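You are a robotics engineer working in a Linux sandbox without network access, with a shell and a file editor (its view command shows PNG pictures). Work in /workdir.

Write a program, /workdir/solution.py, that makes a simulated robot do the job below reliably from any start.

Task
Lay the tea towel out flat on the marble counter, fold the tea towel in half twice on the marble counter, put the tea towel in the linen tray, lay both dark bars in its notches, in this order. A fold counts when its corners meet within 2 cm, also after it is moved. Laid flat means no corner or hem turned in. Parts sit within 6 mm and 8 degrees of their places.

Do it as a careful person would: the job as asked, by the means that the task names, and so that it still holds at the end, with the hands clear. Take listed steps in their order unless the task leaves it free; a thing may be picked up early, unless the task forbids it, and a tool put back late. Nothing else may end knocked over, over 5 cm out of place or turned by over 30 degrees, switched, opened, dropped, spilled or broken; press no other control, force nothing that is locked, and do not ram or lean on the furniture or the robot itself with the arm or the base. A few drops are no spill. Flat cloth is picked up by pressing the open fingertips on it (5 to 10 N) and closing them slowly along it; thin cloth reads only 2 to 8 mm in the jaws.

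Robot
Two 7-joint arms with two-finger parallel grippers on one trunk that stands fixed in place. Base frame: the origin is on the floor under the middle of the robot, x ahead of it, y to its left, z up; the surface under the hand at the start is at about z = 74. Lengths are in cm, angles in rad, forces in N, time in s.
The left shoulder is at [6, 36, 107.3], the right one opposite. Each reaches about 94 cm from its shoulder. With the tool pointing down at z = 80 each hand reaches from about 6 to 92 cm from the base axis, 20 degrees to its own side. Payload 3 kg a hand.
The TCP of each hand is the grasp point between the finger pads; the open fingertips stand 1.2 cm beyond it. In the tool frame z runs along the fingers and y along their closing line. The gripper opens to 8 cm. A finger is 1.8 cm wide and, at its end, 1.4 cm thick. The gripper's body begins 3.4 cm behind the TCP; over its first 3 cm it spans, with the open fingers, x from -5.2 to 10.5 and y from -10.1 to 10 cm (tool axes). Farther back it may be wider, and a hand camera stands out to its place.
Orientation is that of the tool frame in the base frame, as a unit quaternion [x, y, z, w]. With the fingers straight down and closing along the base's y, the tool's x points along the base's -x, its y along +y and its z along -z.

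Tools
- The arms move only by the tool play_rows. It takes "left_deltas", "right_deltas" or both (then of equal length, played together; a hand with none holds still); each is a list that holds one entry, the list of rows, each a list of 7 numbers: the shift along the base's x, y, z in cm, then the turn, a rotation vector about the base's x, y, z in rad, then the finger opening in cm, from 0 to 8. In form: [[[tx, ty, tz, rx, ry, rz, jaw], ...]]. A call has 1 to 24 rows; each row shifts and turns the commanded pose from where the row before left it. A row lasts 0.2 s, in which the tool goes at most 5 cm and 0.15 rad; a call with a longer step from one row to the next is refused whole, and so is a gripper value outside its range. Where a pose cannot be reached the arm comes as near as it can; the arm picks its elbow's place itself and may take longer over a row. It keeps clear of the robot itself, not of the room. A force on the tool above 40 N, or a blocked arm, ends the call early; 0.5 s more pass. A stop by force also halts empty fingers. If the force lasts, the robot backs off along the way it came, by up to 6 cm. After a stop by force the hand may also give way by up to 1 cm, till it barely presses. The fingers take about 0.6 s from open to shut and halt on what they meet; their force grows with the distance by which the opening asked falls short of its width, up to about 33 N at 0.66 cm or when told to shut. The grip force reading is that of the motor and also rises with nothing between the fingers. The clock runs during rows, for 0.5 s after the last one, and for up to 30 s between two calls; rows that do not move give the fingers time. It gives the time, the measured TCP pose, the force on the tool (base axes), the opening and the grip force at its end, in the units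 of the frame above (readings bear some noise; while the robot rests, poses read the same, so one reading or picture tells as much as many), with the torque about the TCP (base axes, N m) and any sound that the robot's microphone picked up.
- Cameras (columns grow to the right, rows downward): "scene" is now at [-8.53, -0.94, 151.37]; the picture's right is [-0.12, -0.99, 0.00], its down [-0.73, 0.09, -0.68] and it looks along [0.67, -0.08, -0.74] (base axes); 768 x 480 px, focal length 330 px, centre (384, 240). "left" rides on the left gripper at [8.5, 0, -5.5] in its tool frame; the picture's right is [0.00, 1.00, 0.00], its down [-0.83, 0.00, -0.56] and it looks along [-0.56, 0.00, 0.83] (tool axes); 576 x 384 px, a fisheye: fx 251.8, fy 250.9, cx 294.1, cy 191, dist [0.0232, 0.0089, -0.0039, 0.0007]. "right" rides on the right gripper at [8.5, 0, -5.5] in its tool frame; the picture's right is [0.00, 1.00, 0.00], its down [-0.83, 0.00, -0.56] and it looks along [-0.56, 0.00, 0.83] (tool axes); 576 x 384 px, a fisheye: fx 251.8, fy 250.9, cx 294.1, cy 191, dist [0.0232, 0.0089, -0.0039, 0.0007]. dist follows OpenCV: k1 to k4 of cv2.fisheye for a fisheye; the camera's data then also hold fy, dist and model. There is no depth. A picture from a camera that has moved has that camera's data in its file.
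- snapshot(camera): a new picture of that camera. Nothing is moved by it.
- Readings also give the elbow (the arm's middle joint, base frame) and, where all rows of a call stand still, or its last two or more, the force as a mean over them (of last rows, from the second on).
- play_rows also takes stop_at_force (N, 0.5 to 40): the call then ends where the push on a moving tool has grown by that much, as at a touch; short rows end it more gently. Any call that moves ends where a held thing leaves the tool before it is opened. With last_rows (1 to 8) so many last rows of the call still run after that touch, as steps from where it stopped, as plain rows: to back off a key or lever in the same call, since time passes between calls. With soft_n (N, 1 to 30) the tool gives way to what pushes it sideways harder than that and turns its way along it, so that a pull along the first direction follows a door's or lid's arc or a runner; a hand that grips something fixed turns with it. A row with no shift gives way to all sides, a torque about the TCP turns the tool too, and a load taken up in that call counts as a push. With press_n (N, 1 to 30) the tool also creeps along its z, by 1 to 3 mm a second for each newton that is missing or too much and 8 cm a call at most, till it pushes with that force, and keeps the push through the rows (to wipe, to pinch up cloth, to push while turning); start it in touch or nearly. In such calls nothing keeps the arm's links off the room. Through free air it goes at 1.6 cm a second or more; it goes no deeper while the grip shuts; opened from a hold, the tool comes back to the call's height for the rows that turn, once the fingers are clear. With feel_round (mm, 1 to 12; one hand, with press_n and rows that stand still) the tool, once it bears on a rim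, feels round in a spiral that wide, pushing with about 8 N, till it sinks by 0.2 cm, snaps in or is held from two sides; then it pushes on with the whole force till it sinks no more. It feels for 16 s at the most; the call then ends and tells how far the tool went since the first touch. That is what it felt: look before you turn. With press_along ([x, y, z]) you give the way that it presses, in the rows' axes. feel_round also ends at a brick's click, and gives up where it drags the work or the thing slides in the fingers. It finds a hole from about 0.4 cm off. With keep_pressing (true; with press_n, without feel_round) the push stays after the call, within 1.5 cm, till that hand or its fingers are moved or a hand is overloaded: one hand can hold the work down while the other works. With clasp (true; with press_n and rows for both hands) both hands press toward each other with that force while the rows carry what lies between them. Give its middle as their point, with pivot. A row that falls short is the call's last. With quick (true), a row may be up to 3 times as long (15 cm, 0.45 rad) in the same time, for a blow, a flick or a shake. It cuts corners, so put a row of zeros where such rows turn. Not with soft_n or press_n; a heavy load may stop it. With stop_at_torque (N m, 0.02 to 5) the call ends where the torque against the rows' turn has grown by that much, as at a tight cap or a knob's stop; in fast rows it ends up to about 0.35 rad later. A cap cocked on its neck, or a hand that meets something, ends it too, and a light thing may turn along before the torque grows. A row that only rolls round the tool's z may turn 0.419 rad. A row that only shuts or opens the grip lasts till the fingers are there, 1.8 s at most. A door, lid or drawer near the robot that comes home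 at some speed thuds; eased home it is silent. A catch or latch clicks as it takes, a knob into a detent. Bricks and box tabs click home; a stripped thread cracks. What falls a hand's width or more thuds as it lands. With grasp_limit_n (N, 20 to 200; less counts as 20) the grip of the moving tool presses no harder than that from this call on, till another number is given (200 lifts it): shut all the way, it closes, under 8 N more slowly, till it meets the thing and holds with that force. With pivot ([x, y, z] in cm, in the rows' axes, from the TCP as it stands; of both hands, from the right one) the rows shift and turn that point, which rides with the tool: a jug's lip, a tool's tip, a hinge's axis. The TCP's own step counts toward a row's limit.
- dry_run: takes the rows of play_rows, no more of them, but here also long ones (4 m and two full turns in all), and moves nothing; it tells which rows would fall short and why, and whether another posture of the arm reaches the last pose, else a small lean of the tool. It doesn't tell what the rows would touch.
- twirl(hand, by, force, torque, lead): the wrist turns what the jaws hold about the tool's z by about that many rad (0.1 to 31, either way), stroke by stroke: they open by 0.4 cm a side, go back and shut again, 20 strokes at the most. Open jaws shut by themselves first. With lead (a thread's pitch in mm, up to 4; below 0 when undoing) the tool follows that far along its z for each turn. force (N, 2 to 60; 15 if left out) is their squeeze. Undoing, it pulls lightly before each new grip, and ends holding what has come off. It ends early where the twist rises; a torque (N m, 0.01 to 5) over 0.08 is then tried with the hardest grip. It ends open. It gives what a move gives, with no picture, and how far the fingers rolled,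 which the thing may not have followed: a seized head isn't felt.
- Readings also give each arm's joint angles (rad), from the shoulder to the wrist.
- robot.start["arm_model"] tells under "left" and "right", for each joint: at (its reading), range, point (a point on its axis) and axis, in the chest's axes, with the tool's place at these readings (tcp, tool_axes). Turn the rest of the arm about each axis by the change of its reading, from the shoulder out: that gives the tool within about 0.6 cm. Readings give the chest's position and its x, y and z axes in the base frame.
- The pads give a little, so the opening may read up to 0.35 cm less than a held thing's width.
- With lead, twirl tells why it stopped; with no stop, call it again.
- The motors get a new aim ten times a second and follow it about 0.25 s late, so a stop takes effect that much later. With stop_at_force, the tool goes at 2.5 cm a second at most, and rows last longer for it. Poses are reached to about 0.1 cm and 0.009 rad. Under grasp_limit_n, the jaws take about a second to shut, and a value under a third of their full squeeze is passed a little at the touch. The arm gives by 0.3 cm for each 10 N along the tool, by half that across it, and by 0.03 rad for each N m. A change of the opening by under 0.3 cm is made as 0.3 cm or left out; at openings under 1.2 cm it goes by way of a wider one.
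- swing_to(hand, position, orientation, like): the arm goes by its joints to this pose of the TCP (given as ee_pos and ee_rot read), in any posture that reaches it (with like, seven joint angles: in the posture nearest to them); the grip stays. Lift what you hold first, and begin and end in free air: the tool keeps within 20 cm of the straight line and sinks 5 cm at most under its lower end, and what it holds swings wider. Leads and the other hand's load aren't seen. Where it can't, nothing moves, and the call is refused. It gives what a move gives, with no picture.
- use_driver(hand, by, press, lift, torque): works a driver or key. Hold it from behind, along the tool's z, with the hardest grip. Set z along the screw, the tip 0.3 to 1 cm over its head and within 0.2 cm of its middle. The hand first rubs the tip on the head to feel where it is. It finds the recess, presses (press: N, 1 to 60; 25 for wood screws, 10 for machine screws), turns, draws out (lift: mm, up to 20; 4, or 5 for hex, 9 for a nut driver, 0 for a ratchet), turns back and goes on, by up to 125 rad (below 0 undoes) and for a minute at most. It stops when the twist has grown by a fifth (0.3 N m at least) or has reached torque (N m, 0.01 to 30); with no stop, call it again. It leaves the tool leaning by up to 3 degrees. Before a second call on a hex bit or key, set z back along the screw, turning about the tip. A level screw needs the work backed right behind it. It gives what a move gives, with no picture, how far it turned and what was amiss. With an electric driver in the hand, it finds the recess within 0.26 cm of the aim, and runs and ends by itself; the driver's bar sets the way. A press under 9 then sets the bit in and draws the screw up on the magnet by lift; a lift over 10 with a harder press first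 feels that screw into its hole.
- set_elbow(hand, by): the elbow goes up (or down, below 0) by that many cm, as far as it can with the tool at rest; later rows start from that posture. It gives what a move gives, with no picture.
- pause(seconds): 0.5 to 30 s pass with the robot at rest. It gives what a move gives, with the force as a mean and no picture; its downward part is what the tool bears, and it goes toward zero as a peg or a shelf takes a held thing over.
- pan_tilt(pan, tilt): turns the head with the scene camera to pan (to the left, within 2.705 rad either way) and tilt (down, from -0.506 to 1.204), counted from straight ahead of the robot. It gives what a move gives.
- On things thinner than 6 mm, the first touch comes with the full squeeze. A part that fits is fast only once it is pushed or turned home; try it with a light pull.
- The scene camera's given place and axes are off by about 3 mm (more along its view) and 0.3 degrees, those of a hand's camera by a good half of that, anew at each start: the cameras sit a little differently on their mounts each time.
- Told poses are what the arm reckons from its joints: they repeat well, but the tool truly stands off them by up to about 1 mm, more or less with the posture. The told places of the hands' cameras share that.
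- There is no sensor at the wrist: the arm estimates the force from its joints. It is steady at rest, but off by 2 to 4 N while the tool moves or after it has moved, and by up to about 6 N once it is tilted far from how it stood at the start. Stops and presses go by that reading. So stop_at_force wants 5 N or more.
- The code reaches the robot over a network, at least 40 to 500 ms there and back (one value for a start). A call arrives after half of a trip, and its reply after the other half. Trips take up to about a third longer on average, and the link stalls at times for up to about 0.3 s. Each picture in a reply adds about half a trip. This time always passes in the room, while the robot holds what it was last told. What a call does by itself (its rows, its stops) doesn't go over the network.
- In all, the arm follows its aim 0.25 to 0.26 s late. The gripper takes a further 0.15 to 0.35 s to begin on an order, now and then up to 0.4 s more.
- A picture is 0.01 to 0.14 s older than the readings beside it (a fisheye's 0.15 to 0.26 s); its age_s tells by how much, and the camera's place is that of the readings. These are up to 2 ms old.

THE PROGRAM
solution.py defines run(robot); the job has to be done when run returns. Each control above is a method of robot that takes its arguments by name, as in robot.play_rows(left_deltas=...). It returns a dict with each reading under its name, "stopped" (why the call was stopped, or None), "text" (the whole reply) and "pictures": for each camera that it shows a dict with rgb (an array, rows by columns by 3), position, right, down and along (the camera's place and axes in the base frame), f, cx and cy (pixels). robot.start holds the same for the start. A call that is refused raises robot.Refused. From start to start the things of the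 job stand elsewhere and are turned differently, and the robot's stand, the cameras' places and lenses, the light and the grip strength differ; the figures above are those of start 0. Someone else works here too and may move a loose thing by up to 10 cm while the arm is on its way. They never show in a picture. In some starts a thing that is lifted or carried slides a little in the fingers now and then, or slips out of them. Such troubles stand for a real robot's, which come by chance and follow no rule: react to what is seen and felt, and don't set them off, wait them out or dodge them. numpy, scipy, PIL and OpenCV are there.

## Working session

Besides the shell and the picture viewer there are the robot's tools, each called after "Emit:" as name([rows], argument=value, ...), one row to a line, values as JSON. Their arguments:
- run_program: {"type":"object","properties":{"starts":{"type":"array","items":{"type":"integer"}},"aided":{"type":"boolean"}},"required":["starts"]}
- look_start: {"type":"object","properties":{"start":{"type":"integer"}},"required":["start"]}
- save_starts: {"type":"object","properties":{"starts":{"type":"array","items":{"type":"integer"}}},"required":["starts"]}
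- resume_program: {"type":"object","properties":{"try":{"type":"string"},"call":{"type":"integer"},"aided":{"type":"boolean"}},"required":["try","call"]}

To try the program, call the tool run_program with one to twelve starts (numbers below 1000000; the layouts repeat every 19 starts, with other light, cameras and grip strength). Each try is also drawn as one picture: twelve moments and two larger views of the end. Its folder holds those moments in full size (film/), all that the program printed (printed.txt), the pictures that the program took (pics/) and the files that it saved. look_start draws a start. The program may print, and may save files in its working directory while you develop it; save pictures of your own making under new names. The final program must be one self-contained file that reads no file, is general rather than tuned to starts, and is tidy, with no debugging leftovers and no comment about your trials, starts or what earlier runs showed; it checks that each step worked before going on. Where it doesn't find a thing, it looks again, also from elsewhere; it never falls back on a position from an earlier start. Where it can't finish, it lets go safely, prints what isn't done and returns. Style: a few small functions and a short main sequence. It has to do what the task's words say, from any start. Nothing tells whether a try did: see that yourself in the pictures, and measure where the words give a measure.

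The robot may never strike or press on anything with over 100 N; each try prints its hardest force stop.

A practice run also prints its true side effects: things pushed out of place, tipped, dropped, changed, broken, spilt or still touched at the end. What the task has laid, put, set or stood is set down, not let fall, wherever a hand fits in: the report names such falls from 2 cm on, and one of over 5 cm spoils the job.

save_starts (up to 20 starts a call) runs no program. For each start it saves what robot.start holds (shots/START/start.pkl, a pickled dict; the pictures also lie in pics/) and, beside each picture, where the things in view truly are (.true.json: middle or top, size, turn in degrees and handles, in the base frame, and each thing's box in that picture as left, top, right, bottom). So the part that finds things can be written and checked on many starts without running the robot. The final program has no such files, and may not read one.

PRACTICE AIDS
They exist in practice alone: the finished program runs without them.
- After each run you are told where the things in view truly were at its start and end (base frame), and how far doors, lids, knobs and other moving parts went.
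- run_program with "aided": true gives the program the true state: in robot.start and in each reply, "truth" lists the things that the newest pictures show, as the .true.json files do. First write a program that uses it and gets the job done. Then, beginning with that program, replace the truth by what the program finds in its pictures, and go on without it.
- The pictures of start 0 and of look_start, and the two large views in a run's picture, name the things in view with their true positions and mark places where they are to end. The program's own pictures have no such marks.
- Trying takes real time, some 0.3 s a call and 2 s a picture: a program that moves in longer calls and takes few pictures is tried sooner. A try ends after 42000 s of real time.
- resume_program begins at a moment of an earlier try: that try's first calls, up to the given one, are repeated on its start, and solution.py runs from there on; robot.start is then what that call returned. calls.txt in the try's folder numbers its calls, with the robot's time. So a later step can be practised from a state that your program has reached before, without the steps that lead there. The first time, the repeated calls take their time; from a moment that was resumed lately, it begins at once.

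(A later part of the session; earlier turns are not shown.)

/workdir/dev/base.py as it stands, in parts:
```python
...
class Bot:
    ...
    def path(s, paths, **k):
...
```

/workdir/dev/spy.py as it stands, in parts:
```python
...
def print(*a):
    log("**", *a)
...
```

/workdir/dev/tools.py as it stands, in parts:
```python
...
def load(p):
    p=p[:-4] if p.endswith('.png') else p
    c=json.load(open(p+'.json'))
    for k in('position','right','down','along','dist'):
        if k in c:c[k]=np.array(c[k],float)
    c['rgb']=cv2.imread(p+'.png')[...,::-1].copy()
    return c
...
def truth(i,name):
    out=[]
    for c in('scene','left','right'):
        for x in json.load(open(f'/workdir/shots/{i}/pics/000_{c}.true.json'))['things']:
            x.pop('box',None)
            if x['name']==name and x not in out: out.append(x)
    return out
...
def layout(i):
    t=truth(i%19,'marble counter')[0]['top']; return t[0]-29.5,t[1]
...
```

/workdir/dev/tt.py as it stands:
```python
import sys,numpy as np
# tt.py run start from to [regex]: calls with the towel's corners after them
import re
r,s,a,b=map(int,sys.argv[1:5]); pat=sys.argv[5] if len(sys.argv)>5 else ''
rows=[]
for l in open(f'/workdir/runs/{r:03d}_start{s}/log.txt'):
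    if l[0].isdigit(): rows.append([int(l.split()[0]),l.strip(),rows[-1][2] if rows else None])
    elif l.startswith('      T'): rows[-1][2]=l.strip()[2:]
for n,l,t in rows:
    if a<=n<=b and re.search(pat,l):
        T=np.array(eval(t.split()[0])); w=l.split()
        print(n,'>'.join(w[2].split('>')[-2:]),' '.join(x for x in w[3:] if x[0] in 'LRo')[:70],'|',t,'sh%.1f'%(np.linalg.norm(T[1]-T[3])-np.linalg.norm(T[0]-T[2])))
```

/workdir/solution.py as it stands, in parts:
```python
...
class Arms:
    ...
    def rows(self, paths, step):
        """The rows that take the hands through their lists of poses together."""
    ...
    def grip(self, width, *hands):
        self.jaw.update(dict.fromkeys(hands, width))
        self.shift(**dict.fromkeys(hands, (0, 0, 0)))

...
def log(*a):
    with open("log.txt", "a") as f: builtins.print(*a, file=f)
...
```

```bash
cd /workdir && sed -n '/^def fold_end/,/^def lay_in_tray/p' runs/045_start11/solution.py | cut -c1-200; echo ......; sed -n '/^def fold_again/,/^def see_tray/p' old/src_055/p5_fold.py | cut -c1-200; python dev/story.py 045 20 | cut -c1-330; python dev/story.py 046 20 | grep -o "F1.*" | cut -c1-200
```

```text
def fold_end(arms, strip, side):
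    """Fold the strip's left (1) or right (-1) end on to the other, if the pinch there catches both layers."""
    across = left_of(unit(strip[1] - strip[0]))
    start, end = [near + 8.5 * unit(far - near) for near, far in (strip[[0, 3]], strip[[1, 2]])][::side]
    along = unit(end - start)
    at = lambda point, onward, z: pose(point + onward * along, z, heading(across))
    arms.pinch(5.3, 10, left=Edge(start, across, along))
    depth = (arms.at("left")[:2] - start) @ along
    arms.move(step=2.5, left=[at(start, depth + 3, 80)])
    if arms.opening("left") < 0.34:
        arms.move(step=2, left=[at(start, depth, 76.6)])
        arms.release(7, "left")
        return False
    arms.move(step=2.5, left=[at(start, depth + 9, 87), at(start, depth + 20, 91), at(end, -depth - 11, 87),
                              at(end, -depth - 4, 81), at(end, -0.35 - depth, 76.6)])
    arms.release(7, "left")
    return True


def fold_again(arms, site, side):
    """Fold the strip, from the given side if its layers can be caught there, and tell from which side it was."""
    for side in (side, -side, side):
        if fold_end(arms, see_strip(arms, site), side):
            return side
    raise Trouble("the pinch catches one layer only")


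# ---------------------------------------------------------------- into the tray

def see_tray(arms, site, looks=0):
    """The tray's pose and the picture that shows it, from other places after many looks."""
    arms.jaw["right"] = 8
    for x, y in np.roll([(11, -86), (11, -78), (11, -94), (20, -86)], -max(looks - 4, 0), 0):
        arms.move(right=[pose((site.front + x, site.left + y), 106, 0)])
        pic = arms.look("right")
        for tray in find_boxes(pic, site, TRAY_BOX):
            return tray, pic
    raise Trouble("the tray does not show")


def slide_to_edge(arms, site, side):
    """Slide the folded towel till its four corners stand out over the counter's front edge; give their y."""
    goal, inward = np.array([site.front - OVERHANG, site.lane - 9]), way(52 * side)
    at = (max(site.front - 2, NEAREST - 2) + 14, site.lane - 13 * side)
    for _ in range(4):
        quad = outline(view(arms, site, "left", at, 99, TOP + 0.9), site.front + 1)
        quad = check_size(in_order(quad, way(heading(inward) - 52 * side)), LONG / 2 + 0.3, SHORT / 2 + 0.5, 2.5)
        corner, opposite = quad[[1, 3] if side > 0 else [0, 2]]
        inward = unit(opposite - corner)
        if abs(corner[0] - goal[0]) < 0.5 and abs(heading(inward)) < 8:
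            return corner[1]
        shift, turn = goal + 12 * way(0) - corner - 12 * inward, -heading(inward)
        count = min(20, 3 + int(max(np.linalg.norm(shift) / 1.3, abs(turn) / 5)))
        arms.jaw["left"] = 8
        arms.touch_down(left=pose(corner + 12 * inward, TOUCH, -turn / 2))
        arms.press(4, left=[[*shift / count, 0, 0, 0, np.radians(turn) / count, 8]] * count)
        arms.rise("left")
        at, inward = goal + (14, 0), way(0)
    raise Trouble("the towel does not slide to the edge")


def take_corners(arms, site, y):
    """Scoop the overhanging corners up with the lower finger, grip them by their faces and lift the towel."""
    lean = np.clip(65 - 2.3 * (41 - site.front), 40, 65)
    fingers, upward = way(lean - 90), way(lean)
    scoop = np.array([(-4.5, -4.4, 8), (-1.2, -4.4, 8), (-1.3, -3.4, 7), (-1.6, -2.3, 6), (-1.9, -1.3, 5), (-1.9, -0.5, 4),
                      (-1.2, -0.3, 3.4), (-0.6, -0.2, 2.8), (-0.6, 0, 2), (-0.6, 0.1, 1.4)])
    tips, widths = scoop[:, :2], scoop[:, 2]
    tips[:-3, 1] = np.maximum(tips[:-3, 1], 2.1 - widths[:-3] * upward[1])
    path = tips + (site.front, TOP) - 1.2 * fingers + widths[:, None] / 2 * upward
    spot = lambda x, z, tilt=lean: pose((x, y), z, 90, tilt)
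    arms.jaw["right"] = 8
    arms.move(left=[parked(site, "left")] * 2, right=[spot(site.front + 8, 94, 0), spot(path[0, 0], 82)])
    arms.move(step=2, right=[spot(*path[0]), spot(*path[1])])
    arms.play({"right": [[dx, 0, dz, 0, 0, 0, w] for (dx, dz), w in zip(np.diff(path[1:], axis=0), widths[2:])]})
    arms.grip(0, "right")
    if arms.opening("right") < 0.34:
        arms.grip(4, "right")
        arms.move(step=2, right=[spot(*path[-1] - 5 * fingers)])
        raise Trouble("the grip missed the corners")
    arms.move(step=2.5, right=[spot(site.front, 81, lean - 10), spot(site.front + 5, 93, 20), spot(site.front + 14, 104, 0)])


def lay_in_tray(arms, tray, side):
......
def fold_again(arms, site, side):
    """Fold the strip, from the given side if its layers can be caught there, and tell from which side it was."""
    for side in (side, side, -side, side):
        if fold_end(arms, see_strip(arms, site), side):
            return side
    raise Trouble("the pinch catches one layer only")


# ---------------------------------------------------------------- into the tray

def see_tray(arms, site, looks=0):
s2 [0] 19:Lc0(2,0.25) ~ 29tail:Rc2(3,0.4) △ 43:Rc1(1,0.25) LAY U1.63@54(0.98)
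s11 [0] FETCH !16: the held thing left t 17:Lc3(1,0.63) 31:Lc0(2,0.49) ~ 47tail:Rc2(1,0.36) △ 67:Lc3(1,0.22) ~ 82tail:Rc1(2,0.58) △ 96:Rc2(2,0.18) LAY U1.41@107(0.97)
s13 [0] FETCH !16: the held thing left t 17:Lc1(6,0.85) FLAP 35:Lc0(3,0.67) ~ 52tail:Rc2(2,0.33) △ 70:Lc3(1,0.22) ~ 85tail:Rc1(2,0.3) △ 99:Rc2(1,0.26) LAY U2.00@113(0.98)
s16 [248] 19:Lc0(2,0.0) 23:Lc0(2,0.32) ~ 33tail:Rc2(2,0.64) △ 53:Lc3(2,0.0) 57:Lc3(2,0.26) ~ 69tail:Rc2(1,0.6) △ DRAW FLAP 100:Lc0(5,0.0) 104:Lc0(4,0.1) ~ !105: the held thing left t {held thing left the }
s29 [0] FETCH !16: the held thing left t 17:Lc3(6,0.64) FLAP 40:Lc0(1,0.42) ~ 57tail:Rc1(2,0.22) △ DRAW FLAP 86:Lc1(9,0.53) ~ 103tail:Rc3(5,0.0) 107tail:Rc3(1,0.22) △ 125:Lc2(2,0.22) ~ 140tail:Rc0(2,0.25) △ 154:Rc3(1,0.45) LAY U1.41@165(0.97)
s43 [0] FETCH !16: the held thing left t 17:Lc3(3,0.73) FLAP 35:Lc2(2,0.25) ~ 51tail:Rc0(1,0.48) △ 69:Lc3(2,0.25) ~ 84tail:Rc1(1,0.25) △ 98:Rc2(2,0.76) LAY 116:Lc2(2,0.25) ~ 131tail:Rc0(3,0.7) △ 145:Rc3(2,0.2) LAY FLAP 165:Lc2(3,0.2) ~ 181tail:Rc0(3,0.56) △
F1 72:L0.27R0.48 F2 pack80=45.3 {towel is out of shap} {towel is not folded } BAR DRAG DRAG BAR shift0.2 shift0.4
F1 59:L0.61R0.48 F2 pack67=46.2 71:L0.64 pack77=1.8 pack85=2.4 tray102=1.4 BAR DRAG BAR shift-0.5 shift-0.3
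F1 78:L0.57R0.65 F2 pack86=46.3 {towel is out of shap} {towel is not folded } BAR BAR BAR {something is in the } BAR shift0.3 shift2.05
F1 72:L0.48R0.51 F2 pack80=46.6 84:L1.16 pack90=22.9 pack96=22.9 {towel is out of shap} {towel is not folded } BAR BAR shift-0.1 shift-0.1
F1 59:L0.36R0.48 F2 pack67=46.1 71:L0.84 pack77=2.3 pack83=1.5 pack91=2.7 tray108=5.2 BAR {grip missed the bar} DRAG BAR DRAG DRAG {bars are not both in}
F1 107:L0.47R0.46 F2 pack115=45.3 {towel is out of shap} {towel is not folded } BAR BAR shift-1.05 shift-0.8
```

```bash
cd /workdir && python dev/story.py 057 30 140 142 144 145 147 152 2>&1 | sed 's/{towel is not folded[^}]*}//' | cut -c1-900; python dev/tt.py 57 144 122 134 'grip|fold_again>move' | cut -c1-200; python dev/tt.py 57 147 86 98 'grip|fold_again>move' | cut -c1-200;  python dev/tt.py 57 153 68 92 'press|look' | cut -c1-200; grep in_order runs/057_start153/log.txt | tail -5
```

```text
s140 [449] 19:Lc0(2,0.0) 23:Lc0(3,0.0) 27:Lc0(5,0.0) {pinch caught no cloth} 40:Lc0(2,0.0) 44:Lc0(2,0.0) 48:Lc0(3,0.0) {pinch caught no cloth} 61:Lc0(2,0.0) 65:Lc0(2,0.0) 69:Lc0(4,0.0) {pinch caught no cloth} 82:Lc0(2,0.02) 86:Lc0(2,0.0) 90:Lc0(4,0.0) {pinch caught no cloth} FLAP 109:Lc0(5,0.23) ~ 119tail:Rc2(1,0.22) △ 137:Lc3(2,0.23) ~ ~ 152tail:Rc2(5,0.77) △ 172:Lc0(2,0.18) ~ 182tail:Rc2(3,0.23) △ 196:Rc1(2,0.23) LAY {towel is not laid flat} 
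s142 [526] DRAW 24:Lc0(2,0.0) 28:Lc0(2,0.0) 32:Lc0(4,0.0) {pinch caught no cloth} 45:Lc0(2,0.0) 49:Lc0(2,0.0) 53:Lc0(4,0.0) {pinch caught no cloth} 66:Lc0(2,0.0) 70:Lc0(3,0.0) 74:Lc0(4,0.44) !74: the force on the tool ~ ~ {towel does not trail} 97:Lc0(2,0.0) 101:Lc0(2,0.0) 105:Lc0(4,0.0) {pinch caught no cloth} 118:Lc0(2,0.0) 122:Lc0(2,0.25) ~ 132tail:Rc2(2,0.7) △ DRAW FLAP 163:Lc1(3,0.25) ~ 173tail:Rc3(1,0.49) △ 191:Lc0(2,0.0) 195:Lc0(2,0.47) ~ 205tail:Rc2(3,0.32) △ {towel is not laid flat} 
s144 [314] 19:Lc0(2,0.19) ~ 29tail:Rc2(4,0.22) △ 43:Rc1(2,0.26) LAY U1.34@54(0.97) SMOOTH U1.24@67(0.99) DRAW 84:Lc0(1,0.22)Rc1(2,0.27) LAY U1.12@95(0.98) F1 100:L0.21R0.22 strip109=1.4,0.4 F2 strip117=1.9,0.5 127:L0.98 pack137=22.4 {towel is out of shape} 
s145 [313] 19:Lc0(1,0.0) !22: the force on the tool 23:Lc0(2,0.32) ~ 33tail:Rc2(3,0.53) △ 53:Lc3(1,0.24) ~ 63tail:Rc1(2,0.73) △ 77:Rc2(2,0.21) LAY U1.31@88(0.98) SMOOTH U1.41@101(0.99) DRAW 118:Lc3(2,0.24)Rc2(2,0.35) LAY U1.26@129(0.99) F1 134:L0.59R0.24 !135: the held thing left t {stopped in row 5 (left hand): } 
s147 [254] DRAW 24:Lc0(2,0.26) ~ 34tail:Rc2(3,0.71) △ 48:Rc1(2,0.24) LAY U0.62@59(0.98) F1 64:L0.2R0.2 strip73=1.2,0.8 F2 strip81=1.0,0.7 91:L0.51 pack101=15.5 {towel is out of shape} 
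s152 [328] 19:Lc0(2,0.19) ~ 29tail:Rc2(2,0.22) △ 43:Rc1(2,0.22) LAY U7.22@54(0.96) SMOOTH U0.67@67(0.98) F1 72:L0.21R0.22 strip81=0.4,0.8 F2 strip89=0.5,0.9 99:L0.75 pack109=4.9 STOW pack117=4.2 {grip misses a layer} 
122 grip>shift R[39.0,8.4,75.2] o0.24 | [[37.6,31.0,72.4],[38.5,-13.0,71.9],[38.6,-13.4,71.7],[39.1,30.4,71.3]] 0.46 75.4 sh-1.0
123 fold_again>move L[52.3,8.2,100.0] o1.54 | [[37.6,31.0,72.4],[38.5,-13.0,71.9],[38.6,-13.4,71.7],[39.1,30.4,71.4]] 0.46 75.4 sh-1.0
127 grip>shift L[52.3,8.1,75.4] o0.98 | [[37.8,29.7,74.0],[38.6,-12.4,73.1],[38.7,-12.7,73.0],[38.7,29.3,72.4]] 0.45 75.7 sh-0.7
128 fold_again>move L[51.0,5.2,100.5] o0.9 R[47.9,-7.0,100.9] o0.22 | [[44.6,-13.0,81.6],[47.8,-8.2,80.8],[55.5,4.3,74.1],[50.4,7.0,74.1]] 0.12 101.3 sh-5.0
129 fold_again>move L[49.4,5.5,100.5] o0.29 R[49.5,-7.4,100.9] o0.22 | [[50.5,-13.0,81.4],[50.0,-8.9,80.8],[53.7,5.6,74.1],[49.6,7.4,74.1]] 0.13 101.3 sh-2.6
134 fold_again>move L[63.0,10.4,89.9] o6.05 R[63.0,-16.5,90.0] o3.02 | [[48.0,-14.8,75.1],[50.3,-8.3,75.1],[50.6,3.5,74.1],[47.0,7.6,74.1]] 0.34 77.8 sh-2.2
86 grip>shift R[44.0,20.9,75.4] o0.24 | [[43.7,43.3,71.4],[43.6,-0.7,71.8],[43.7,-1.5,71.4],[44.5,42.4,71.4]] 0.47 75.5 sh-1.7
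87 fold_again>move L[57.2,20.8,100.1] o1.55 | [[43.7,43.4,71.4],[43.6,-0.7,71.8],[43.7,-1.5,71.4],[44.5,42.4,71.3]] 0.47 75.5 sh-1.8
91 grip>shift L[57.4,20.9,75.5] o0.51 | [[43.7,42.5,72.5],[43.4,0.0,73.0],[43.3,-0.8,72.7],[44.0,41.6,72.4]] 0.45 75.7 sh-1.7
92 fold_again>move L[55.9,18.2,100.6] o0.48 R[52.9,5.9,100.9] o0.22 | [[51.8,1.8,81.4],[51.5,4.0,80.5],[58.6,10.6,74.1],[52.4,15.3,74.1]] 0.09 101.2 sh-0.3
93 fold_again>move L[54.3,18.4,100.5] o0.48 R[54.4,5.6,100.9] o0.22 | [[54.7,1.5,81.4],[54.4,2.8,80.6],[58.2,11.8,74.1],[52.6,14.9,74.1]] 0.09 101.2 sh0.8
98 fold_again>move L[67.9,23.4,90.0] o5.97 R[68.0,-3.4,90.0] o3.03 | [[51.6,0.4,74.1],[55.1,6.2,74.4],[61.0,12.7,74.1],[54.9,11.4,74.1]] 0.27 78.3 sh-10.3
68 see_cloth>look  | [[39.6,41.4,74.2],[39.9,-3.6,74.3],[40.1,-4.6,74.8],[40.1,40.6,74.2]] 0.51 75.3 sh-1.8
72 stroke>press L[43.0,32.3,75.4] o7.96 R[43.1,4.3,75.4] o7.99 | [[33.1,41.3,72.5],[33.4,-3.5,73.2],[33.1,-4.4,73.5],[33.5,40.5,72.8]] 0.48 74.8 sh-1.7
76 see_cloth>look  | [[33.1,41.3,72.4],[33.3,-3.5,73.2],[33.1,-4.4,73.5],[33.4,40.5,72.6]] 0.48 74.8 sh-1.7
80 stroke>press L[43.0,32.2,75.5] o7.99 R[43.0,4.2,75.6] o7.99 | [[33.1,41.3,72.3],[33.3,-3.5,73.2],[33.1,-4.4,73.5],[33.4,40.5,72.5]] 0.48 74.7 sh-1.7
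84 see_cloth>look  | [[33.1,41.3,72.4],[33.3,-3.5,73.2],[33.1,-4.4,73.5],[33.4,40.5,72.6]] 0.48 74.8 sh-1.7
88 stroke>press L[43.0,32.3,75.6] o7.99 R[43.0,4.2,75.5] o7.99 | [[33.1,41.3,72.4],[33.4,-3.5,73.1],[33.1,-4.4,73.4],[33.4,40.5,72.6]] 0.48 74.8 sh-1.7
92 see_cloth>look  | [[33.0,41.3,72.4],[33.3,-3.5,73.2],[33.1,-4.4,73.5],[33.4,40.5,72.6]] 0.48 74.7 sh-1.7
   in_order [[39.4,40.5],[39.7,-4.4],[56.7,-4.4],[56.5,40.5]] sides [44.8,17.0,44.8,17.0]
   in_order [[35.9,40.7],[35.9,-4.2],[50.0,-4.1],[49.2,40.7]] sides [44.8,14.1,44.8,13.3]
   in_order [[35.9,40.7],[35.9,-4.2],[50.0,-4.1],[49.2,40.7]] sides [44.8,14.1,44.8,13.3]
   in_order [[35.9,40.7],[35.9,-4.2],[50.0,-4.1],[49.1,40.7]] sides [44.8,14.1,44.8,13.2]
   in_order [[35.9,40.4],[35.9,-4.1],[49.6,-4.2],[48.7,40.8]] sides [44.5,13.7,44.9,12.8]
```

```bash
cd /workdir && sed -n '/^def fold_end/,/^def fold_again/p' old/src_055/p5_fold.py | cut -c1-170; python dev/f2q.py 052 053 054 055 2>&1 | cut -c1-190 | head -60
```

```text
def fold_end(arms, strip, side):
    """Fold the strip's left (1) or right (-1) end on to the other and pat it down, if the pinch catches both layers."""
    across = left_of(unit(strip[1] - strip[0]))
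    start, end = [near + 8.5 * unit(far - near) for near, far in (strip[[0, 3]], strip[[1, 2]])][::side]
    along, end = unit(end - start), end - 0.5 * across
    at = lambda point, onward, z: pose(point + onward * along, z, heading(across))
    arms.pinch(5.3, left=Edge(start, across, along, 3.5))
    depth = (arms.at("left")[:2] - start) @ along
    arms.move(step=2.5, left=[at(start, depth + 3, 80)])
    if not 0.23 < arms.opening("left") < 1.2:
        arms.move(step=2, left=[at(start, depth, 76.6)])
        arms.release(7, "left")
        return False
    arms.move(step=2.5, left=[at(start, depth + 9, 87), at(start, depth + 20, 91), at(end, -depth - 11, 87),
                              at(end, -depth - 4, 81), at(end, -0.35 - depth, 76.6)])
    arms.release(7, "left")
    corners = at(end - 6.5 * across, -2, TOUCH)
    arms.stroke(6, 0, left=(corners, corners))
    return True


def fold_again(arms, site, side):
052_start64  | grip 0.47 0.25 z[78.3, 78.4] 0.25 -> 45.9/45.9 | grip 0.4 0.34 z[74.5, 81.1] 0.34 -> 10.2/10.3 clamp 0.59 8.8/9.3 tray 27.1/27.2 end 27.1/27.2
052_start69  | grip 0.28 0.28 z[79.5, 79.7] 0.28 -> 4.0/4.1 clamp 0.32 3.3/3.6 clamp 4.02 4.1/4.1
052_start71  | grip 0.66 0.64 z[75.9, 76.3] 0.64 -> 1.2/1.5 clamp 0.51 1.2/1.4 tray 1.3/1.5 end 1.3/1.5
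052_start73  | grip 0.7 0.67 z[76.6, 76.9] 0.68 -> 1.1/1.2 clamp 0.46 0.9/1.0 tray 1.4/1.5 end 1.4/1.5
052_start74  | grip 0.7 0.7 z[76.5, 78.1] 0.7 -> 1.2/3.0 clamp 0.45 1.0/1.2 tray 1.2/2.2 end 1.2/2.2
052_start76  | grip 0.51 0.32 z[78.9, 79.3] 0.32 -> 1.4/2.0 clamp 0.53 1.1/1.3 tray 1.4/1.7 end 1.4/1.7
052_start77  | grip 0.3 0.3 z[80.1, 81.9] 0.3 -> 2.2/2.9 clamp 0.59 1.9/2.6 tray 2.1/2.3 end 2.1/2.3
052_start78  | grip 0.68 0.68 z[76.2, 76.4] 0.68 -> 0.4/1.3 clamp 0.54 1.5/1.8 tray 0.9/1.1 end 0.9/1.1
052_start79  | grip 0.48 0.48 z[78.2, 79.1] 0.48 -> 1.2/2.3 clamp 0.42 0.9/1.1 tray 2.0/2.4 end 2.0/2.4
054_start107  | grip 0.73 0.69 z[76.8, 77.3] 0.69 -> 1.2/1.8 clamp 0.63 2.6/3.3 tray 1.6/1.9
054_start109  | grip 0.31 0.31 z[78.2, 78.4] 0.31 -> 1.7/1.8 clamp 0.4 2.3/3.3 tray 23.2/23.2
054_start110  | grip 0.3 0.3 z[78.4, 78.6] 0.3 -> 2.5/3.0 clamp 0.49 2.3/3.1 tray 7.4/7.4
054_start111  | grip 0.29 0.26 z[79.0, 79.1] 0.29 -> 2.0/2.4 clamp 0.44 1.9/2.5 tray 1.6/2.0
054_start112  | grip 0.44 0.4 z[74.7, 78.1] 0.4 -> 9.6/9.6 clamp 0.56 9.1/9.1 tray 9.6/9.7
054_start113  | grip 0.32 0.3 z[78.8, 78.8] 0.3 -> 4.0/6.5 clamp 0.48 2.2/2.5 tray 2.5/2.6
054_start114  | grip 0.59 0.37 z[77.8, 78.3] 0.37 -> 2.2/2.2 clamp 0.41 0.9/1.3 tray 1.5/1.6
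054_start115  | grip 0.73 0.73 z[77.0, 77.8] 0.73 -> 0.9/1.7 clamp 0.43 2.4/2.9 tray 1.4/1.8
054_start117  | grip 0.42 0.4 z[77.0, 78.3] 0.42 -> 6.3/6.3 clamp 0.57 6.1/6.4 tray 10.0/10.1
```

```bash
cd /workdir && python - <<'E'
import sys; sys.path.insert(0,'dev')
from tools import *
import re
for i in range(19):
    F,cy=layout(i); t=truth(i,'mailer leaflet')
    site=None
    if not t: print(i,F,cy,'none'); continue
    t=t[0]; c=np.array(t['centre']); a=np.radians(t['yaw']); u=np.array([np.cos(a),np.sin(a)]); n=np.array([-u[1],u[0]]); 
    if n[0]<0:n=-n
    print(i,round(F,1),cy,t['size'],t.get('tilt'),'ends',[np.round(c[:2]+s*21*u-3.7*n-(F,cy),1).tolist() for s in (-1,1)])
names=set()
for i in range(19):
    F,cy=layout(i)
    for c in ('scene','left','right'):
        for x in json.load(open(f'shots/{i}/pics/000_{c}.true.json'))['things']:
            p=x.get('centre') or x.get('top')
            if p and p[1]-cy>15 and x['name'] not in('tea towel','mailer leaflet'): names.add((x['name'],round(p[0]-F),round(p[1]-cy),round(p[2]),str(x.get('size'))))
for n in sorted(names): print(n)
E
```

```text
0 45.5 -9.0 none
1 35.4 1.0 [42.0, 12.6, 29.3] 0 ends [[40.6, 33.0], [38.4, -9.0]]
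2 40.400000000000006 -4.0 none
3 40.5 -9.0 none
4 40.5 -4.0 [42.0, 12.6, 29.3] 0 ends [[46.6, 23.1], [40.1, -18.4]]
5 45.5 -9.0 [42.0, 12.6, 29.3] 0 ends [[43.2, 33.7], [46.2, -8.2]]
6 40.5 -14.0 [42.0, 12.6, 29.3] 0 ends [[45.2, 27.4], [39.3, -14.2]]
7 30.5 -14.0 none
8 40.4 -4.0 [42.0, 12.6, 29.3] 0 ends [[39.5, 30.2], [38.7, -11.8]]
9 35.4 1.0 [42.0, 12.6, 29.3] 0 ends [[33.4, 21.7], [42.8, -19.2]]
10 45.4 1.0 [42.0, 12.6, 29.3] 0 ends [[41.7, 33.6], [45.3, -8.2]]
11 40.400000000000006 -14.0 none
12 40.4 1.0 [42.0, 12.6, 29.3] 0 ends [[41.4, 19.5], [48.7, -21.8]]
13 50.400000000000006 1.0 none
14 45.4 6.0 [42.0, 12.6, 29.3] 0 ends [[38.2, 31.3], [42.6, -10.5]]
15 50.400000000000006 6.0 none
16 45.400000000000006 -4.0 none
17 40.5 -4.0 [42.0, 12.6, 29.3] 0 ends [[37.8, 30.2], [47.2, -10.7]]
18 45.400000000000006 -4.0 none
('pusher block', 28, 56, 76, '[4.0, 4.0, 3.6]')
('pusher block', 29, 56, 76, '[4.0, 4.0, 3.6]')
('thick washer', 21, 58, 74, '[2.5, 2.5, 0.8]')
('wing nut', 10, 56, 75, '[4.2, 1.7, 2.3]')
('wing nut', 14, 64, 75, '[4.2, 1.7, 2.3]')
```

View /workdir/shots/1/pics/000_scene.png

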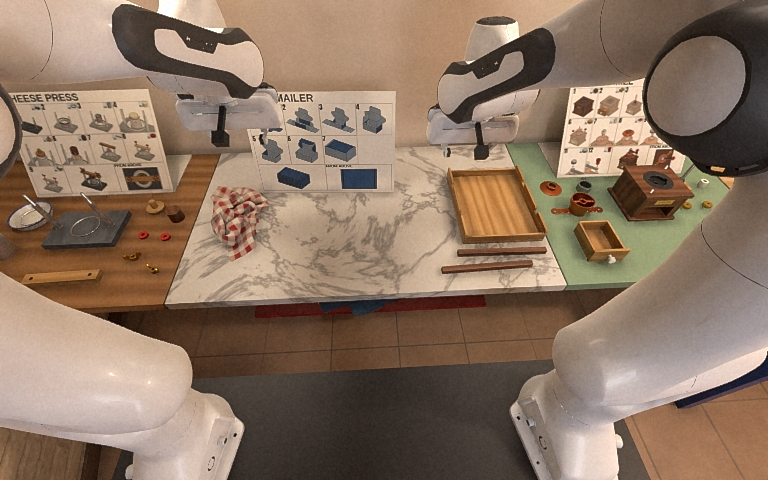

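```bash
cd /workdir && for r in $(ls runs | cut -c1-3 | sort -u | tail -42); do d=$(ls -d runs/${r}_* | head -1); n=$(ls -d runs/${r}_* | wc -l); echo "$r($n) $(sed -n '/^def fold_end/,/^$/p;/^def fold_again/,/^$/p' $d/solution.py | grep -E 'pinch\(' | tr -s ' ' | cut -c1-90 | tr '\n' ';') $(sed -n '/dev wrapper/,$p' $d/solution.py | grep -i -E 'variant|VAR' | head -2 | tr -s ' '| cut -c1-150 | tr '\n' ';')"; done; cat dev/f3.py | head -50
```

```text
016(10)  arms.pinch(HEM_DEPTH + 0.3, left=edge); 
017(1)  arms.pinch(HEM_DEPTH + 0.3, left=edge); 
018(1)  arms.pinch(HEM_DEPTH + 0.3, left=edge); 
019(1)  arms.pinch(HEM_DEPTH + 0.3, left=edge); 
020(1)  arms.pinch(HEM_DEPTH + 0.3, left=edge); 
021(1)  arms.pinch(HEM_DEPTH + 0.3, left=edge); 
022(1)  arms.pinch(HEM_DEPTH + 0.3, left=edge); 
023(1)  arms.pinch(HEM_DEPTH + 0.3, left=edge); 
024(1)  arms.pinch(HEM_DEPTH + 0.3, left=edge); 
025(1)  arms.pinch(HEM_DEPTH + 0.3, left=edge); 
026(1)  arms.pinch(HEM_DEPTH + 0.3, left=edge); 
027(1)  arms.pinch(HEM_DEPTH + 0.3, left=edge); 
028(1)  arms.pinch(HEM_DEPTH + 0.3, left=edge); 
029(1)  arms.pinch(HEM_DEPTH + 0.3, left=edge); 
030(1)  arms.pinch(HEM_DEPTH + 0.3, left=edge); 
031(1)  arms.pinch(HEM_DEPTH + 0.3, left=edge); 
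032(1)  arms.pinch(HEM_DEPTH + 0.3, left=edge); 
033(1)  arms.pinch(HEM_DEPTH + 0.3, left=edge); 
034(1)  arms.pinch(HEM_DEPTH + 0.3, left=edge); 
035(1)  arms.pinch(HEM_DEPTH + 0.3, left=edge); 
036(1)  arms.pinch(HEM_DEPTH + 0.3, left=edge); 
037(1)  arms.pinch(HEM_DEPTH + 0.3, left=edge); 
038(1)  arms.pinch(HEM_DEPTH + 0.3, left=edge); 
039(1)  arms.pinch(HEM_DEPTH + 0.3, left=edge); 
040(1)  arms.pinch(HEM_DEPTH + 0.3, left=edge); 
041(1)  arms.pinch(HEM_DEPTH + 0.3, left=edge); 
042(12)  arms.pinch(5.3, 10, left=Edge(start, across, along)); 
043(6)  arms.pinch(5.3, 10, left=Edge(start, across, along));  log(" variant", v); log(" variant", "T%d" % v);
044(6)  arms.pinch(5.3, 10, left=Edge(start, across, along)); 
045(6)  arms.pinch(5.3, 10, left=Edge(start, across, along)); 
046(8)  arms.pinch(5.3, left=Edge(start, across, along)); 
047(12)  arms.pinch(5.3, left=Edge(start, across, along)); 
048(3)  arms.pinch(5.3, left=Edge(start, across, along)); 
049(3)  arms.pinch(5.3, left=Edge(start, across, along)); 
050(12)  arms.pinch(5.3, left=Edge(start, across, along)); 
051(1)  arms.pinch(5.3, left=Edge(start, across, along)); 
052(12)  arms.pinch(5.3, left=Edge(start, across, along, 3.5)); 
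053(12)  arms.pinch(5.3, left=Edge(start, across, along, 3.5)); 
054(12)  arms.pinch(5.3, left=Edge(start, across, along, 3.5)); 
055(3)  arms.pinch(5.3, left=Edge(start, across, along, 3.5)); 
056(12)  arms.pinch(4.8, left=crease); 
057(12)  arms.pinch(CREASE, left=crease); 


TRIES, ROUNDS = 1, 7
_fold_again = fold_again
def pat(arms, site, side):
    quad = in_order(outline(view(arms, site, "left", (max(site.front - 2, NEAREST - 2) + 14, site.lane - 13 * side), 99, TOP + 0.9)), way(0))
    corner, opposite = quad[[1, 3] if side > 0 else [0, 2]]
    arms.jaw["left"] = 0
    arms.touch_down(left=pose(corner + 2.5 * unit(opposite - corner), TOUCH, 0)); arms.press(6, left=[]); arms.rise("left")
def fold_again(arms, site, side):
    side = _fold_again(arms, site, side)
    if START % 2: pat(arms, site, side)
    return side
def sits_well(arms, line):
    arms.move(right=[pose(line.at + 3 * way(line.angle - 90), 90, line.angle - 90)])
    log("   line", P(line))
    bar_shift(arms.look("right"), line)
    return True
def trial(robot):
    global ROUNDS
    arms = Arms(robot)
    site = survey(arms)
    try: stow_towel(arms, site)
    except Trouble as trouble: print("Not done:", trouble)
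    ROUNDS = 5
    arms.move(left=[parked(site, "left")])
    try: lay_bars(arms, site)
    except Trouble as trouble: print("Not done:", trouble)
```

```bash
cd /workdir && grep -E "^(1[6-9]|2[0-7]) " runs/057_start140/log.txt | cut -c1-160; grep -E "^(2[1-9]|3[0-2]|7[1-4]) " runs/057_start142/log.txt | cut -c1-200; cat dev/pinches.py | head -30
```

```text
16 [22] spread>spread_by_corner><genexpr>>pinch>touch_down>move L[42.1,22.7,80.5] F[0,1,2] o4.79
17 [25] spread>spread_by_corner><genexpr>>pinch>touch_down>feel L[42.2,22.6,76.2] F[0,0,3] o4.79
18 [28] spread>spread_by_corner><genexpr>>pinch>press L[43.8,23.0,75.4] F[-1,1,7] o1.37
19 [30] spread>spread_by_corner><genexpr>>pinch>grip>shift L[43.8,23.0,75.4] F[0,0,7] o0.0
20 [31] spread>spread_by_corner><genexpr>>pinch>touch_down>move L[42.7,22.9,80.3] F[0,1,0] o4.84
21 [33] spread>spread_by_corner><genexpr>>pinch>touch_down>feel L[42.8,22.8,76.2] F[-1,1,2] o4.84
22 [37] spread>spread_by_corner><genexpr>>pinch>press L[44.5,23.3,75.5] F[0,1,6] o1.37
23 [38] spread>spread_by_corner><genexpr>>pinch>grip>shift L[44.4,23.3,75.4] F[-1,1,6] o0.0
24 [39] spread>spread_by_corner><genexpr>>pinch>touch_down>move L[44.3,23.3,80.4] F[1,0,1] o4.77
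25 [42] spread>spread_by_corner><genexpr>>pinch>touch_down>feel L[44.3,23.2,76.2] F[1,-1,2] o4.77
26 [45] spread>spread_by_corner><genexpr>>pinch>press L[46.0,23.6,75.6] F[-3,-1,9] o1.28
27 [46] spread>spread_by_corner><genexpr>>pinch>grip>shift L[46.0,23.6,75.6] F[-2,0,8] o0.0
21 [37] spread>spread_by_corner><genexpr>>pinch>touch_down>move L[38.0,30.3,80.5] F[-2,0,0] o4.81
22 [40] spread>spread_by_corner><genexpr>>pinch>touch_down>feel L[38.0,30.2,76.2] F[-1,0,0] o4.81
23 [43] spread>spread_by_corner><genexpr>>pinch>press L[39.2,31.4,75.4] F[-1,0,2] o1.43
24 [44] spread>spread_by_corner><genexpr>>pinch>grip>shift L[39.2,31.4,75.4] F[-6,0,24] o0.0
25 [46] spread>spread_by_corner><genexpr>>pinch>touch_down>move L[38.4,30.8,80.3] F[-1,2,0] o4.81
26 [48] spread>spread_by_corner><genexpr>>pinch>touch_down>feel L[38.5,30.8,76.4] F[-2,0,0] o4.81
27 [52] spread>spread_by_corner><genexpr>>pinch>press L[39.6,32.0,75.4] F[-2,-1,6] o1.43
28 [53] spread>spread_by_corner><genexpr>>pinch>grip>shift L[39.6,32.1,75.4] F[-2,-1,4] o0.0
29 [54] spread>spread_by_corner><genexpr>>pinch>touch_down>move L[39.6,32.0,80.4] F[-1,0,1] o4.77
30 [57] spread>spread_by_corner><genexpr>>pinch>touch_down>feel L[39.6,31.9,76.2] F[-2,-2,2] o4.77
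31 [60] spread>spread_by_corner><genexpr>>pinch>press L[40.7,33.2,75.4] F[-1,-1,2] o1.37
32 [62] spread>spread_by_corner><genexpr>>pinch>grip>shift L[40.7,33.2,75.4] F[-1,-1,3] o0.0
71 [148] spread>spread_by_corner><genexpr>>pinch>touch_down>move L[39.9,34.1,80.5] F[-1,-2,0] o4.81
72 [151] spread>spread_by_corner><genexpr>>pinch>touch_down>feel L[39.8,34.2,76.2] F[-1,-1,0] o4.81
73 [154] spread>spread_by_corner><genexpr>>pinch>press L[41.2,35.1,75.4] F[-1,0,3] o1.43
74 [155] spread>spread_by_corner><genexpr>>pinch>grip>shift L[41.2,35.0,75.4] F[-1,0,3] o0.44 STOP stopped in row 1 (left hand): the force on the tool passed its limit a
import sys,re,glob,numpy as np
for d in sorted(glob.glob(f'runs/{sys.argv[1]}_start*'),key=lambda s:int(s.split('start')[1])):
    L=open(d+'/log.txt').read().split('\n'); T=None; out=[]; refit=[]
    for i,l in enumerate(L):
        if l.startswith('      T'): T=np.array(eval(l.split()[1]))
        if l.startswith('   refit'): refit.append(l.split(']')[1].split()[0]+'°')
        if 'pinch>move' in l:
            s=''
            for h,p in re.findall(r' ([LR])(\[[^]]*\])',l):
                p=np.array(eval(p)); k=np.linalg.norm(T-p,axis=1).argmin(); s+=f' {h}c{k} d{np.linalg.norm((T[k]-p)[:2]):.1f} z{p[2]}'
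            nx=[x for x in L[i+1:i+7] if re.match(r'\d+ \[\d+\] \S*pinch(>grip)? ',x)][:2]
            res=' '.join(','.join(re.findall(r' o([\d.]+)',x))+('!' if 'STOP' in x else '') for x in nx)
            out.append(f"{l.split()[0]}{'tip' if 'pinch_tip' in l else ''}:{s} {'/'.join(refit)} {'FORCE' if 'STOP' in l else res}"); refit=[]
    print(d[-7:],' | '.join(out))
```

```bash
cd /workdir && cat > dev/pstat.py <<'E'
import sys,re,glob,numpy as np
S={'L':np.array([6,36]),'R':np.array([6,-36])}; rows=[]
for run in sys.argv[1:]:
  for d in sorted(glob.glob(f'runs/{int(run):03d}_start*')):
    k=0; prev=-9; stop=False
    for l in open(d+'/log.txt'):
        if not l[0].isdigit(): continue
        n,t,who=l.split()[:3]; n=int(n)
        if 'pinch>press' in who: stop='STOP' in l and 'force' in l
        if re.search(r'pinch>grip(>shift)?$',who) and 'fold' not in who and 'tip' not in who and 'fetch' not in who:
            k=k+1 if n-prev==4 else 0; prev=n
            for h,p,o in re.findall(r' ([LR])(\[[^]]*\]) F\S+ o([\d.]+)',l):
                rows.append((np.linalg.norm(np.array(eval(p))[:2]-S[h]),k,float(o),stop or ('STOP' in l and 'force' in l)))
r=np.array(rows)
for a,b in((0,36),(36,40),(40,44),(44,48),(48,55),(55,65),(65,90)):
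    m=(r[:,0]>=a)&(r[:,0]<b)
    print(a,b,*[f'try{k}: {(r[m&(r[:,1]==k),2]>0.08).sum()}/{(m&(r[:,1]==k)).sum()}' for k in range(3)],'stops',int(r[m,3].sum()))
E
python dev/pstat.py 50 52 53 54 55 56 57; echo; python dev/pstat.py 42 43 44 45 46 47; grep -n "force = min" runs/0{46,47,50,52,53,54}_start*/solution.py | awk -F'[/:]' '{print substr($2,1,3), $5}' | sort -u
```

```text
0 36 try0: 2/8 try1: 1/6 try2: 1/5 stops 2
36 40 try0: 7/9 try1: 1/1 try2: 0/0 stops 0
40 44 try0: 24/36 try1: 3/12 try2: 0/6 stops 2
44 48 try0: 37/40 try1: 4/4 try2: 1/3 stops 0
48 55 try0: 38/39 try1: 1/1 try2: 0/0 stops 0
55 65 try0: 35/35 try1: 0/0 try2: 0/0 stops 0
65 90 try0: 45/45 try1: 0/0 try2: 0/0 stops 0

0 36 try0: 5/7 try1: 1/2 try2: 1/1 stops 5
36 40 try0: 4/5 try1: 0/0 try2: 0/0 stops 0
40 44 try0: 25/25 try1: 1/1 try2: 0/0 stops 0
44 48 try0: 43/46 try1: 2/3 try2: 0/0 stops 0
48 55 try0: 62/66 try1: 3/3 try2: 0/1 stops 0
55 65 try0: 68/71 try1: 4/4 try2: 0/0 stops 0
65 90 try0: 100/102 try1: 2/2 try2: 0/0 stops 0
050         force = min(force, max(6.0, float(reach) 
052         force = min(force, max(6.0, float(reach) 
053         force = min(force, max(6.0, float(reach) 
054         force = min(force, max(6.0, float(reach) 
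```

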